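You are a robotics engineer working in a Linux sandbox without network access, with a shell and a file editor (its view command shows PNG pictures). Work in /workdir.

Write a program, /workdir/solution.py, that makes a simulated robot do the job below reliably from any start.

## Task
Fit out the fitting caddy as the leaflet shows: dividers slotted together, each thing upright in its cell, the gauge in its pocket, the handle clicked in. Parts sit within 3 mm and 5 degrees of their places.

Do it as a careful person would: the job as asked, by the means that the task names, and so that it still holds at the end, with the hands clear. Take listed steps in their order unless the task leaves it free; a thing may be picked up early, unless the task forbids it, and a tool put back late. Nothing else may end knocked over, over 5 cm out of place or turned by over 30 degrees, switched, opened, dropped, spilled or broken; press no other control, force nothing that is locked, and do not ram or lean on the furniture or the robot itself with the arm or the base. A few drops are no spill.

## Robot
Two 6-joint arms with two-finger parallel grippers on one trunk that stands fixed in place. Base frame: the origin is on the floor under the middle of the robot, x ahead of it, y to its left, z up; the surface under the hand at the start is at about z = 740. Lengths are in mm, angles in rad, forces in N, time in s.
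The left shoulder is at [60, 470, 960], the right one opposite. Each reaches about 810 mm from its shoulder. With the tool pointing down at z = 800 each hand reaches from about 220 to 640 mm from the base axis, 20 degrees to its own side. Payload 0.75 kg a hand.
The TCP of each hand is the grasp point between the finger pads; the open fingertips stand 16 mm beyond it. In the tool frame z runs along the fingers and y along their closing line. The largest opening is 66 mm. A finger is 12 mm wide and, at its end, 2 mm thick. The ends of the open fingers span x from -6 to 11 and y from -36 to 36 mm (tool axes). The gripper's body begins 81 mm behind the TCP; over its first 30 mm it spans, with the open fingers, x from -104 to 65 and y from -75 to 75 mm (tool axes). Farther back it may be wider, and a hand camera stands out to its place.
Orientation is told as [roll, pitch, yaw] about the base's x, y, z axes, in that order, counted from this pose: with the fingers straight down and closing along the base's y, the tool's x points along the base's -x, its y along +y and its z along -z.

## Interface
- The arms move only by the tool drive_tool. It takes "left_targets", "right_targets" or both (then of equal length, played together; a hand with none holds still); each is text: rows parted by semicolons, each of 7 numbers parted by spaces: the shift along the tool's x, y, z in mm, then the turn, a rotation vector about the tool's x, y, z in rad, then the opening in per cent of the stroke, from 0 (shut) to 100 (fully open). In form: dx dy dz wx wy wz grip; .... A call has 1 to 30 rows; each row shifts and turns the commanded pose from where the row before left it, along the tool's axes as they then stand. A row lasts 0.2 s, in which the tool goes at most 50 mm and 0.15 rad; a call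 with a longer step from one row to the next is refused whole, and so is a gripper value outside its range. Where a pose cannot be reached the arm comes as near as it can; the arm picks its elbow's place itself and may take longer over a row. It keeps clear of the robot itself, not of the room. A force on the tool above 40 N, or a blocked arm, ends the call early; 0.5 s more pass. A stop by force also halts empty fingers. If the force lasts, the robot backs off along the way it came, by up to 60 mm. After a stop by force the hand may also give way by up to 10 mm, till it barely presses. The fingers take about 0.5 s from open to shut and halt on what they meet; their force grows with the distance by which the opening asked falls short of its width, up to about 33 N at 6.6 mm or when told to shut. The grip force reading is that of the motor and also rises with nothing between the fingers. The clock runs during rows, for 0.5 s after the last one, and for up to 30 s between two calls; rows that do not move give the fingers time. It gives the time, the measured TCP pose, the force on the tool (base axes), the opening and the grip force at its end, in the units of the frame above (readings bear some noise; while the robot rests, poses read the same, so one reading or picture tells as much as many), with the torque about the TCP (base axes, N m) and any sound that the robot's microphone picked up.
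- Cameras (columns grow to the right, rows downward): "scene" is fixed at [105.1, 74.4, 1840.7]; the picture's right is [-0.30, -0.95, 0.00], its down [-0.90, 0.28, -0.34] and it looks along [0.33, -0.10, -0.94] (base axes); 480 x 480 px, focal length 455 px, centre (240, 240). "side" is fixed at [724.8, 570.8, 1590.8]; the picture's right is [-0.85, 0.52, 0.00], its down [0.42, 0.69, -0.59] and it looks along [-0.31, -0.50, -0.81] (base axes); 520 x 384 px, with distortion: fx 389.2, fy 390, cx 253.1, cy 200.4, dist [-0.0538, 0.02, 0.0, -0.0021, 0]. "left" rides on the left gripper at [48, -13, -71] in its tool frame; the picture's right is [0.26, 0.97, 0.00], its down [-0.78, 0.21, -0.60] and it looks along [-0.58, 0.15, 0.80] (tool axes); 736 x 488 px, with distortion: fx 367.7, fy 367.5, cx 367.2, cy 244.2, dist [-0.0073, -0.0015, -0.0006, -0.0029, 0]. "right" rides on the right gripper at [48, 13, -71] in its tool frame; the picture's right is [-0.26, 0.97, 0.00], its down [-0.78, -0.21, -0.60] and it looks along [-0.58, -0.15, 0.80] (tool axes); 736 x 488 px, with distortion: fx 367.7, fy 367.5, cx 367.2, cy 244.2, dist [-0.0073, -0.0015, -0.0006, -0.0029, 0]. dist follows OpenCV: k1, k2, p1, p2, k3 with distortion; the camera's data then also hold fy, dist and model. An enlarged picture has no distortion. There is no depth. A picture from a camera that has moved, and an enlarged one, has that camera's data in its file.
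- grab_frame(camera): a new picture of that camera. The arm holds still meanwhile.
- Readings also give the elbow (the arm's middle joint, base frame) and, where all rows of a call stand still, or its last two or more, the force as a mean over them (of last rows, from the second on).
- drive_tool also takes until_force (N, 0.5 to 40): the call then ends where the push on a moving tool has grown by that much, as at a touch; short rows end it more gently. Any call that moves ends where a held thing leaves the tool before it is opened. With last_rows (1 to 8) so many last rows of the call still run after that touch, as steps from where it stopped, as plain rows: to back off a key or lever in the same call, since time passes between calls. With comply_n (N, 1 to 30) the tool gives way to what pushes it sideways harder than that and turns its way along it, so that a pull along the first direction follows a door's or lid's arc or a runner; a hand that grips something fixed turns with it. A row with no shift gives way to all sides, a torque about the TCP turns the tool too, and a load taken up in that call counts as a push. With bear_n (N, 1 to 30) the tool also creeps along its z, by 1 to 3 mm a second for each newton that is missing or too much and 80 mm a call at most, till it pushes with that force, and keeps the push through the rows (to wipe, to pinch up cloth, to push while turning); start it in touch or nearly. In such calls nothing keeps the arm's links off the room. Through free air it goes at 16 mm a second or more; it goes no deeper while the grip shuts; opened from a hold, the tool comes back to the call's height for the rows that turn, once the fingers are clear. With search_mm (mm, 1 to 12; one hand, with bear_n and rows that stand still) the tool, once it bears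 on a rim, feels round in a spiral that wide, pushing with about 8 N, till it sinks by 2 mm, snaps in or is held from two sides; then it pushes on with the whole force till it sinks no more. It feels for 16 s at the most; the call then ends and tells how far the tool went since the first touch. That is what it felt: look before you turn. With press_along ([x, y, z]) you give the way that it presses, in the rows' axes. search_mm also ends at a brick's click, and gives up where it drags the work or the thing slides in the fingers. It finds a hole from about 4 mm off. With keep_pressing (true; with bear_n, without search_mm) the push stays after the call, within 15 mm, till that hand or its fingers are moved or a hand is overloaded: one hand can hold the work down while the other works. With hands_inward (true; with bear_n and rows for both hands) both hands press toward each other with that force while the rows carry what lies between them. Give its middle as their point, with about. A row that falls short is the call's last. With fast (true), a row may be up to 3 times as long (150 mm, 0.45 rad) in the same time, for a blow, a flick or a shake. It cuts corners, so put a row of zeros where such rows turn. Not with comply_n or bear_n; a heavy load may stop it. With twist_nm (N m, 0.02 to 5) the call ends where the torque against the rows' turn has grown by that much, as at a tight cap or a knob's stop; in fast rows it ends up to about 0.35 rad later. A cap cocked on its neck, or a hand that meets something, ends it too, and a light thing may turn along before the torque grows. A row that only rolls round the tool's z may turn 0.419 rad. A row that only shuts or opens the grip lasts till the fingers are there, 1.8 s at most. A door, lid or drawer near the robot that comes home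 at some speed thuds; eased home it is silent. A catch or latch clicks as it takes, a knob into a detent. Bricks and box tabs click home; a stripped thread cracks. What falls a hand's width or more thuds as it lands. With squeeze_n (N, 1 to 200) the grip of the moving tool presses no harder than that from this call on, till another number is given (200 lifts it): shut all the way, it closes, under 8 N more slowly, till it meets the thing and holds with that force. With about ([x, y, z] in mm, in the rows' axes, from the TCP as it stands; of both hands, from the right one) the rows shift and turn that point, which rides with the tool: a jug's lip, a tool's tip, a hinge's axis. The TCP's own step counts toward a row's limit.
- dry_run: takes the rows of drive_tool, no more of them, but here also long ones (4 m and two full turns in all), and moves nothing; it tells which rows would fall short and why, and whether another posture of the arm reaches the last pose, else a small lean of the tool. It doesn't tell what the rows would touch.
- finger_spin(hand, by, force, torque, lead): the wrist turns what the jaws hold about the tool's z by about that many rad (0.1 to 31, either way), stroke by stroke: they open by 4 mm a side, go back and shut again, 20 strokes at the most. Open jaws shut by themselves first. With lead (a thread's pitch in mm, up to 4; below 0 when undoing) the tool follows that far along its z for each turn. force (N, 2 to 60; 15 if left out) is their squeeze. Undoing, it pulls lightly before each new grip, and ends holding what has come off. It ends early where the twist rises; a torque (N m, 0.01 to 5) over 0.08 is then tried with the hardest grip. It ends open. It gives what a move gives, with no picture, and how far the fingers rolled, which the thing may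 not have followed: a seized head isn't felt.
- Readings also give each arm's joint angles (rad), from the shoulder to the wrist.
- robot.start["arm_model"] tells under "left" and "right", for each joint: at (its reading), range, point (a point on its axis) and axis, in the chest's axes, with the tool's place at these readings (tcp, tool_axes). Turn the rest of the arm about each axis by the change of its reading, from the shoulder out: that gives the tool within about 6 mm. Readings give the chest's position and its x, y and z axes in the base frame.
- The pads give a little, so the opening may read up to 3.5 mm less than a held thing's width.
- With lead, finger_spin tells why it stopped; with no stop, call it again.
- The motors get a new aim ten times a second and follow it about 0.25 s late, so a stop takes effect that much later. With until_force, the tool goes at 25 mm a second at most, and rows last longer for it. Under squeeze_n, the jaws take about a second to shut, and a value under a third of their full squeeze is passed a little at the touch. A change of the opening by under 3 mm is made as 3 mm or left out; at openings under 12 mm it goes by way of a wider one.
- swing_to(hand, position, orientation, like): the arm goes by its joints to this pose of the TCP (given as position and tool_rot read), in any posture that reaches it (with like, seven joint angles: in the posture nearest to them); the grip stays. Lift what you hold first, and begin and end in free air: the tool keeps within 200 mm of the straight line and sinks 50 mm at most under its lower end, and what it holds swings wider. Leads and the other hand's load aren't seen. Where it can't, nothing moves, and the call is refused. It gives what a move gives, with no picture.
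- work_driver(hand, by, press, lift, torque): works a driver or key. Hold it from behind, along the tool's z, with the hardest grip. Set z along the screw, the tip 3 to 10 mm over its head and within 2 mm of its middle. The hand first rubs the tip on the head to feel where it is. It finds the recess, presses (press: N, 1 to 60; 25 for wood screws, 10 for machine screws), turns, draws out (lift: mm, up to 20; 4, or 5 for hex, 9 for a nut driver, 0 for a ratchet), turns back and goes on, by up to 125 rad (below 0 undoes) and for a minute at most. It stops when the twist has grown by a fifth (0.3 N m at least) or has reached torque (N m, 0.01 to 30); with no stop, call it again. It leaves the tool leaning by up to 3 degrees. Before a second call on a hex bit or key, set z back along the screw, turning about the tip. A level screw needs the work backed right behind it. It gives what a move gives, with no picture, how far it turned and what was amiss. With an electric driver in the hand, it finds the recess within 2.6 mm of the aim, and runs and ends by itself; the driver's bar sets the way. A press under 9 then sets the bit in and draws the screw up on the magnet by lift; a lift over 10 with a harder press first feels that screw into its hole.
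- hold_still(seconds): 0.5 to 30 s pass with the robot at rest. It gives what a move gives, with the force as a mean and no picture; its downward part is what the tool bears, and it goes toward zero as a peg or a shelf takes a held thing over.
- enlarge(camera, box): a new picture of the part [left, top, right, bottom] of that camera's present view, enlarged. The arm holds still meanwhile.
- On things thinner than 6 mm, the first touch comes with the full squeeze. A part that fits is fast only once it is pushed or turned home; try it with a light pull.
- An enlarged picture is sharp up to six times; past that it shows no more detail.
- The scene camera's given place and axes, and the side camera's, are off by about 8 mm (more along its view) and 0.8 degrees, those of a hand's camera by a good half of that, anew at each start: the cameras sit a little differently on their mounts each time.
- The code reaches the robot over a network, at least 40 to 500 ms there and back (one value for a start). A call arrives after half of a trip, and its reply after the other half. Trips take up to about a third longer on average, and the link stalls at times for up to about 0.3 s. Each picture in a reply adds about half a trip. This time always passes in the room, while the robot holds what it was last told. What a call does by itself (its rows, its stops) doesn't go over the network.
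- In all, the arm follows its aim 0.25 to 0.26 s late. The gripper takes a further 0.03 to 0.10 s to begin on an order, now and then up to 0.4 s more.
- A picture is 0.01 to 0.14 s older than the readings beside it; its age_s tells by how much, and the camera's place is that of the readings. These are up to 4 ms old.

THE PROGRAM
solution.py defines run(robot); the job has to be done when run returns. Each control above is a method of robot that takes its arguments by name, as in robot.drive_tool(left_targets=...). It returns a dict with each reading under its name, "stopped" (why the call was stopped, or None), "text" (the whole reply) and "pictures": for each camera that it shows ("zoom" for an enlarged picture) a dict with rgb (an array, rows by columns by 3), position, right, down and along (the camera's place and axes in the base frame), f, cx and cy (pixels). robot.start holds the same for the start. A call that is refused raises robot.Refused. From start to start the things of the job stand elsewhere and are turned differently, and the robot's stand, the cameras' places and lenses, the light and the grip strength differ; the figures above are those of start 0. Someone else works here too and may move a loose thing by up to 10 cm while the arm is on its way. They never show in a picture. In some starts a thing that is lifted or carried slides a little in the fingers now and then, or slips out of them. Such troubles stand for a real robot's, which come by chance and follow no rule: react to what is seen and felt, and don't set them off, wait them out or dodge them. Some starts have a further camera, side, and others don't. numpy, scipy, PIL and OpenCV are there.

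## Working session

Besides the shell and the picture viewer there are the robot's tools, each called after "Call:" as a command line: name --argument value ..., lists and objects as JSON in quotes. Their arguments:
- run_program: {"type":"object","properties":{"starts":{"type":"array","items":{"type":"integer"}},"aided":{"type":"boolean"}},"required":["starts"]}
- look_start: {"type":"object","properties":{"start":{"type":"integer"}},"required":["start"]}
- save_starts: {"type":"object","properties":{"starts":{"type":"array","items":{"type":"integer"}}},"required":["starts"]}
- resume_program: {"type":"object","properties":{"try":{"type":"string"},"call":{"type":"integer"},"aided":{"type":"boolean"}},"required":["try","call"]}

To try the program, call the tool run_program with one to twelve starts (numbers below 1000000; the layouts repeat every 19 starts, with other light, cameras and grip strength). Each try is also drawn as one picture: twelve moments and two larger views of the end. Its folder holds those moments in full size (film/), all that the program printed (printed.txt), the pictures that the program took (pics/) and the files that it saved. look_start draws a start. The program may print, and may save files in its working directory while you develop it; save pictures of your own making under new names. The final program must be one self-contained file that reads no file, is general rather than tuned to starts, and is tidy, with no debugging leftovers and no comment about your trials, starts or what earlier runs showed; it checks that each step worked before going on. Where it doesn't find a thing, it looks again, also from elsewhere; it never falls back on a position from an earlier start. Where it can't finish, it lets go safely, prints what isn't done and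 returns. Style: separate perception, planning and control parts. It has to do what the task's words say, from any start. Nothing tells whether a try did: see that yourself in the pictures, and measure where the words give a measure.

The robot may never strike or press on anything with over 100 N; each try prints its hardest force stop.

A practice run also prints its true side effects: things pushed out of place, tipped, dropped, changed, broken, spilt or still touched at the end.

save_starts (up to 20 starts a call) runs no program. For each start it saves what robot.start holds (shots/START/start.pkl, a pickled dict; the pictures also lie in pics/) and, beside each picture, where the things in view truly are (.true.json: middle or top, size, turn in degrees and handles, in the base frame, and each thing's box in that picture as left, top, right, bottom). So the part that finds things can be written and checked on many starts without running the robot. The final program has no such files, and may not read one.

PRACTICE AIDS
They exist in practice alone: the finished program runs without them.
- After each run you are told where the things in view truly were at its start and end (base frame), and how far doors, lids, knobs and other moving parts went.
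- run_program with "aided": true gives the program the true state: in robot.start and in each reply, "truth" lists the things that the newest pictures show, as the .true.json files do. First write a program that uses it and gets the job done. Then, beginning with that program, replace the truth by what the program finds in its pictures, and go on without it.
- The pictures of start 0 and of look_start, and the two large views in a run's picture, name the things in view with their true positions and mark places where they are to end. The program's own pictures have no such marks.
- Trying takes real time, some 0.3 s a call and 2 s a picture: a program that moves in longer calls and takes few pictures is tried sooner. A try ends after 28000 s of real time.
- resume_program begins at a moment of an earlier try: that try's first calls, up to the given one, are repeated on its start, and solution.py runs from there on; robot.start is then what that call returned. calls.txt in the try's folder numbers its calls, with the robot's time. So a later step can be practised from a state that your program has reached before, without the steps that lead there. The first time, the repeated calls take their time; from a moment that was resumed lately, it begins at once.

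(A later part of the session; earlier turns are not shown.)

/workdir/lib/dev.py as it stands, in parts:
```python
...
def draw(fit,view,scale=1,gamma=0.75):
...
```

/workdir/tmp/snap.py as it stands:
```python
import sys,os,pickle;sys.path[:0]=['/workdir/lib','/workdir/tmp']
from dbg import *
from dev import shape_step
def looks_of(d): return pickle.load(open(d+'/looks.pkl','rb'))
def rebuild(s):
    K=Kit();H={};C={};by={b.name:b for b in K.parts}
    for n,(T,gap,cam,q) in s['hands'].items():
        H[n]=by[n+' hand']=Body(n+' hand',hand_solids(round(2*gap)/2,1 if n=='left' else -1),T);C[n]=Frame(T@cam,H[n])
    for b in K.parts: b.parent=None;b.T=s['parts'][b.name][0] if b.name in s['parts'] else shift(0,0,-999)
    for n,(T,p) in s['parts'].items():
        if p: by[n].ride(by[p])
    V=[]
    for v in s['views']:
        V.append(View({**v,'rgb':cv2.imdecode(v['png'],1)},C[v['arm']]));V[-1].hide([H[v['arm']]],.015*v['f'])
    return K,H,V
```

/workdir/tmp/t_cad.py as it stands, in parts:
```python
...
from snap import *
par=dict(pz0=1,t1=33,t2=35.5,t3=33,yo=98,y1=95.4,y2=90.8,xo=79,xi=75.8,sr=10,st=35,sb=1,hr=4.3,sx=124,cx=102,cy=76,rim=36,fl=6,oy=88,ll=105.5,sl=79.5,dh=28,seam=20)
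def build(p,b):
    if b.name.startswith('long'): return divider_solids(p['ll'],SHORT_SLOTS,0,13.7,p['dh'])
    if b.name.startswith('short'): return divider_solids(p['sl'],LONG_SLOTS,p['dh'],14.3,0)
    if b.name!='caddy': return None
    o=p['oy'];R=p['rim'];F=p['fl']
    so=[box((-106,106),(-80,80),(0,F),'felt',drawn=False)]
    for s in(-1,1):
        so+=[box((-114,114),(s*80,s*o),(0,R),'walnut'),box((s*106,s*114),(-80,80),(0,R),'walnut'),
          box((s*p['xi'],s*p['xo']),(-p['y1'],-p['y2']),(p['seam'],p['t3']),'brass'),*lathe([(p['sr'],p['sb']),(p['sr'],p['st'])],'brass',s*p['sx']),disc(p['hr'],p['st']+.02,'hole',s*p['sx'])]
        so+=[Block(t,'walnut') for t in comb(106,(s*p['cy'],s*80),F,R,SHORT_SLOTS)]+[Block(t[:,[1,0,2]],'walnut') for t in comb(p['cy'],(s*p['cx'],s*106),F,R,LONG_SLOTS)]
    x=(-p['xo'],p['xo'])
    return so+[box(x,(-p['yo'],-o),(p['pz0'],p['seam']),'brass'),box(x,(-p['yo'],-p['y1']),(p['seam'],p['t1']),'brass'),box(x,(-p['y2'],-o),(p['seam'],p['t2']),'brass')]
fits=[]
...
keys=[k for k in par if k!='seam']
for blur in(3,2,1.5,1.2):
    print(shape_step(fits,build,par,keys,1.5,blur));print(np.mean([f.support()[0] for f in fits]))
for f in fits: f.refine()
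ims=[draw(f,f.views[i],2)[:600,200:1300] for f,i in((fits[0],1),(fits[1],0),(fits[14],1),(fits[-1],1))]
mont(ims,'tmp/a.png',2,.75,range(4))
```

View /workdir/tmp/a.png

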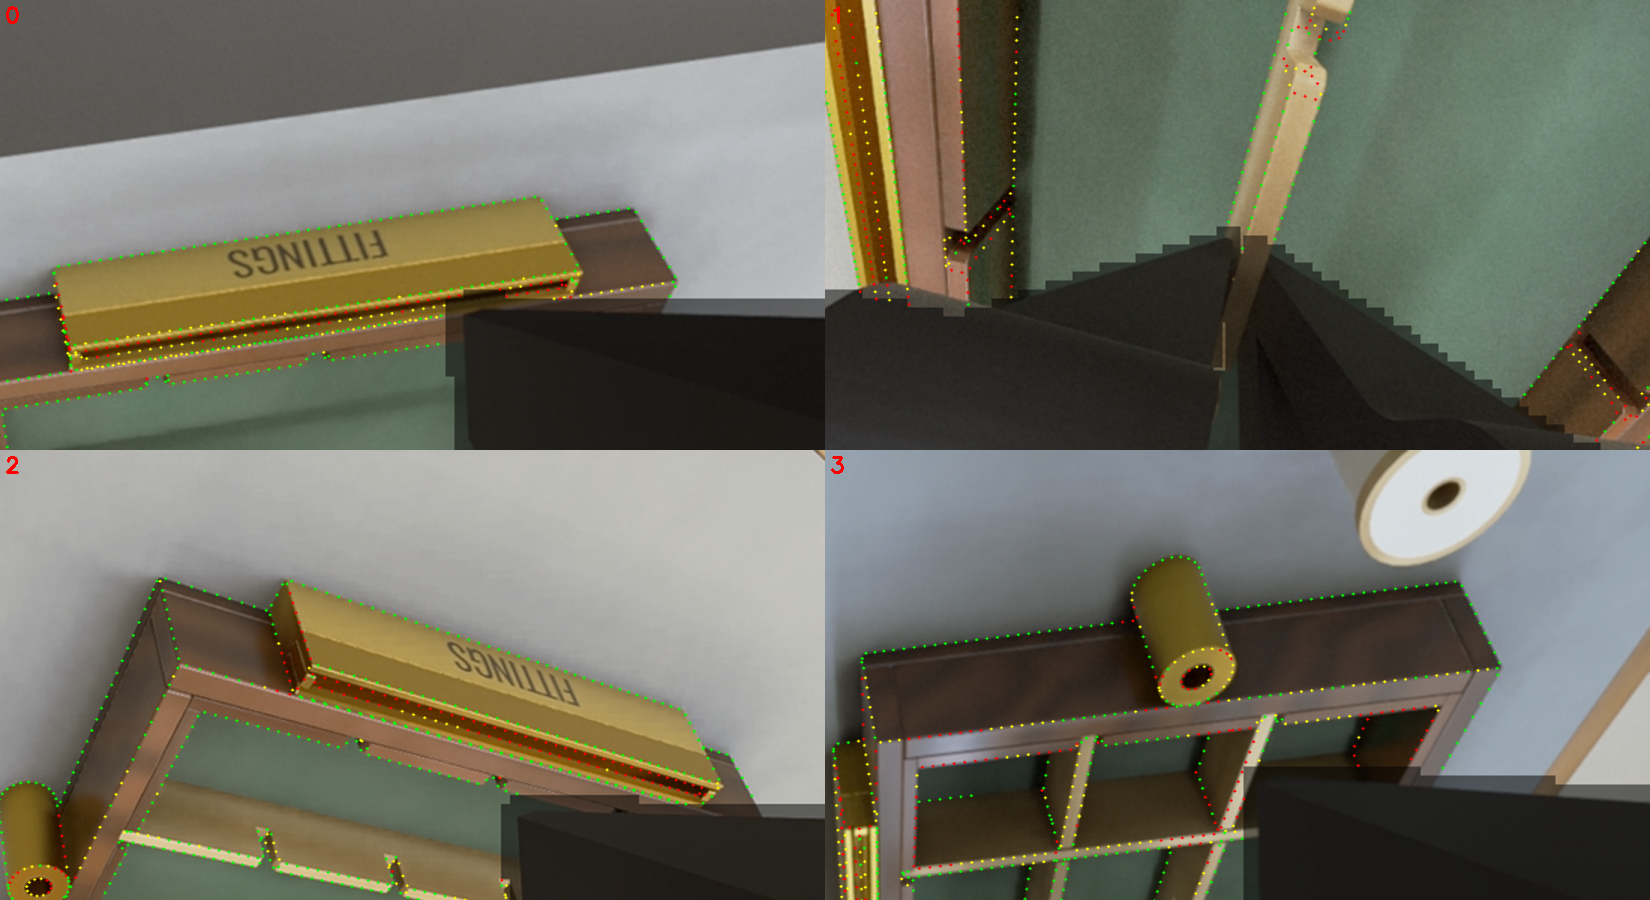

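```bash
cd /workdir; python - <<'E'
s=open('tmp/t_cad.py').read()
s=s.replace("par=dict(pz0=1,t1=33,t2=35.5,t3=33,yo=98,y1=95.4,y2=90.8,xo=79,xi=75.8,sr=10,st=35,sb=1,hr=4.3,sx=124,","par=dict(tt=34,pz0=0,t1=34.4,t2=35,t3=35,yo=98,y1=95,y2=91,xo=79,xi=76,sr=9.8,st=35.8,sb=0,hr=4.1,sx=124,")
s=s.replace("F,R,SHORT_SLOTS","F,p['tt'],SHORT_SLOTS").replace("F,R,LONG_SLOTS","F,p['tt'],LONG_SLOTS").replace("for blur in(3,2,1.5,1.2)","for blur in(2,1.5,1.2,1.2)")
s=s.replace("ims=[draw(f,f.views[i],2)[:600,200:1300] for f,i in((fits[0],1),(fits[1],0),(fits[14],1),(fits[-1],1))]\nmont(ims,'tmp/a.png',2,.75,range(4))","ims=[draw(f,f.views[0],2)[:420] for f in fits[8:32:6]]\nmont(ims,'tmp/a.png',1,.8,range(4))")
open('tmp/t_cad.py','w').write(s)
E
OMP_NUM_THREADS=1 python tmp/t_cad.py | tail -2
```

```text
tt=35.34(0.06) pz0=-0.07(0.10) t1=34.82(0.08) t2=34.82(0.09) t3=35.51(0.31) yo=98.07(0.06) y1=94.21(0.14) y2=91.87(0.11) xo=79.07(0.08) xi=75.87(0.48) sr=9.72(0.04) st=35.56(0.09) sb=-0.35(0.14) hr=4.01(0.12) sx=124.10(0.05) cx=102.14(0.04) cy=75.96(0.05) rim=35.01(0.06) fl=5.95(0.07) oy=87.93(0.05) ll=105.61(0.11) sl=79.55(0.20) dh=27.92(0.05)
0.6060582157279223
```

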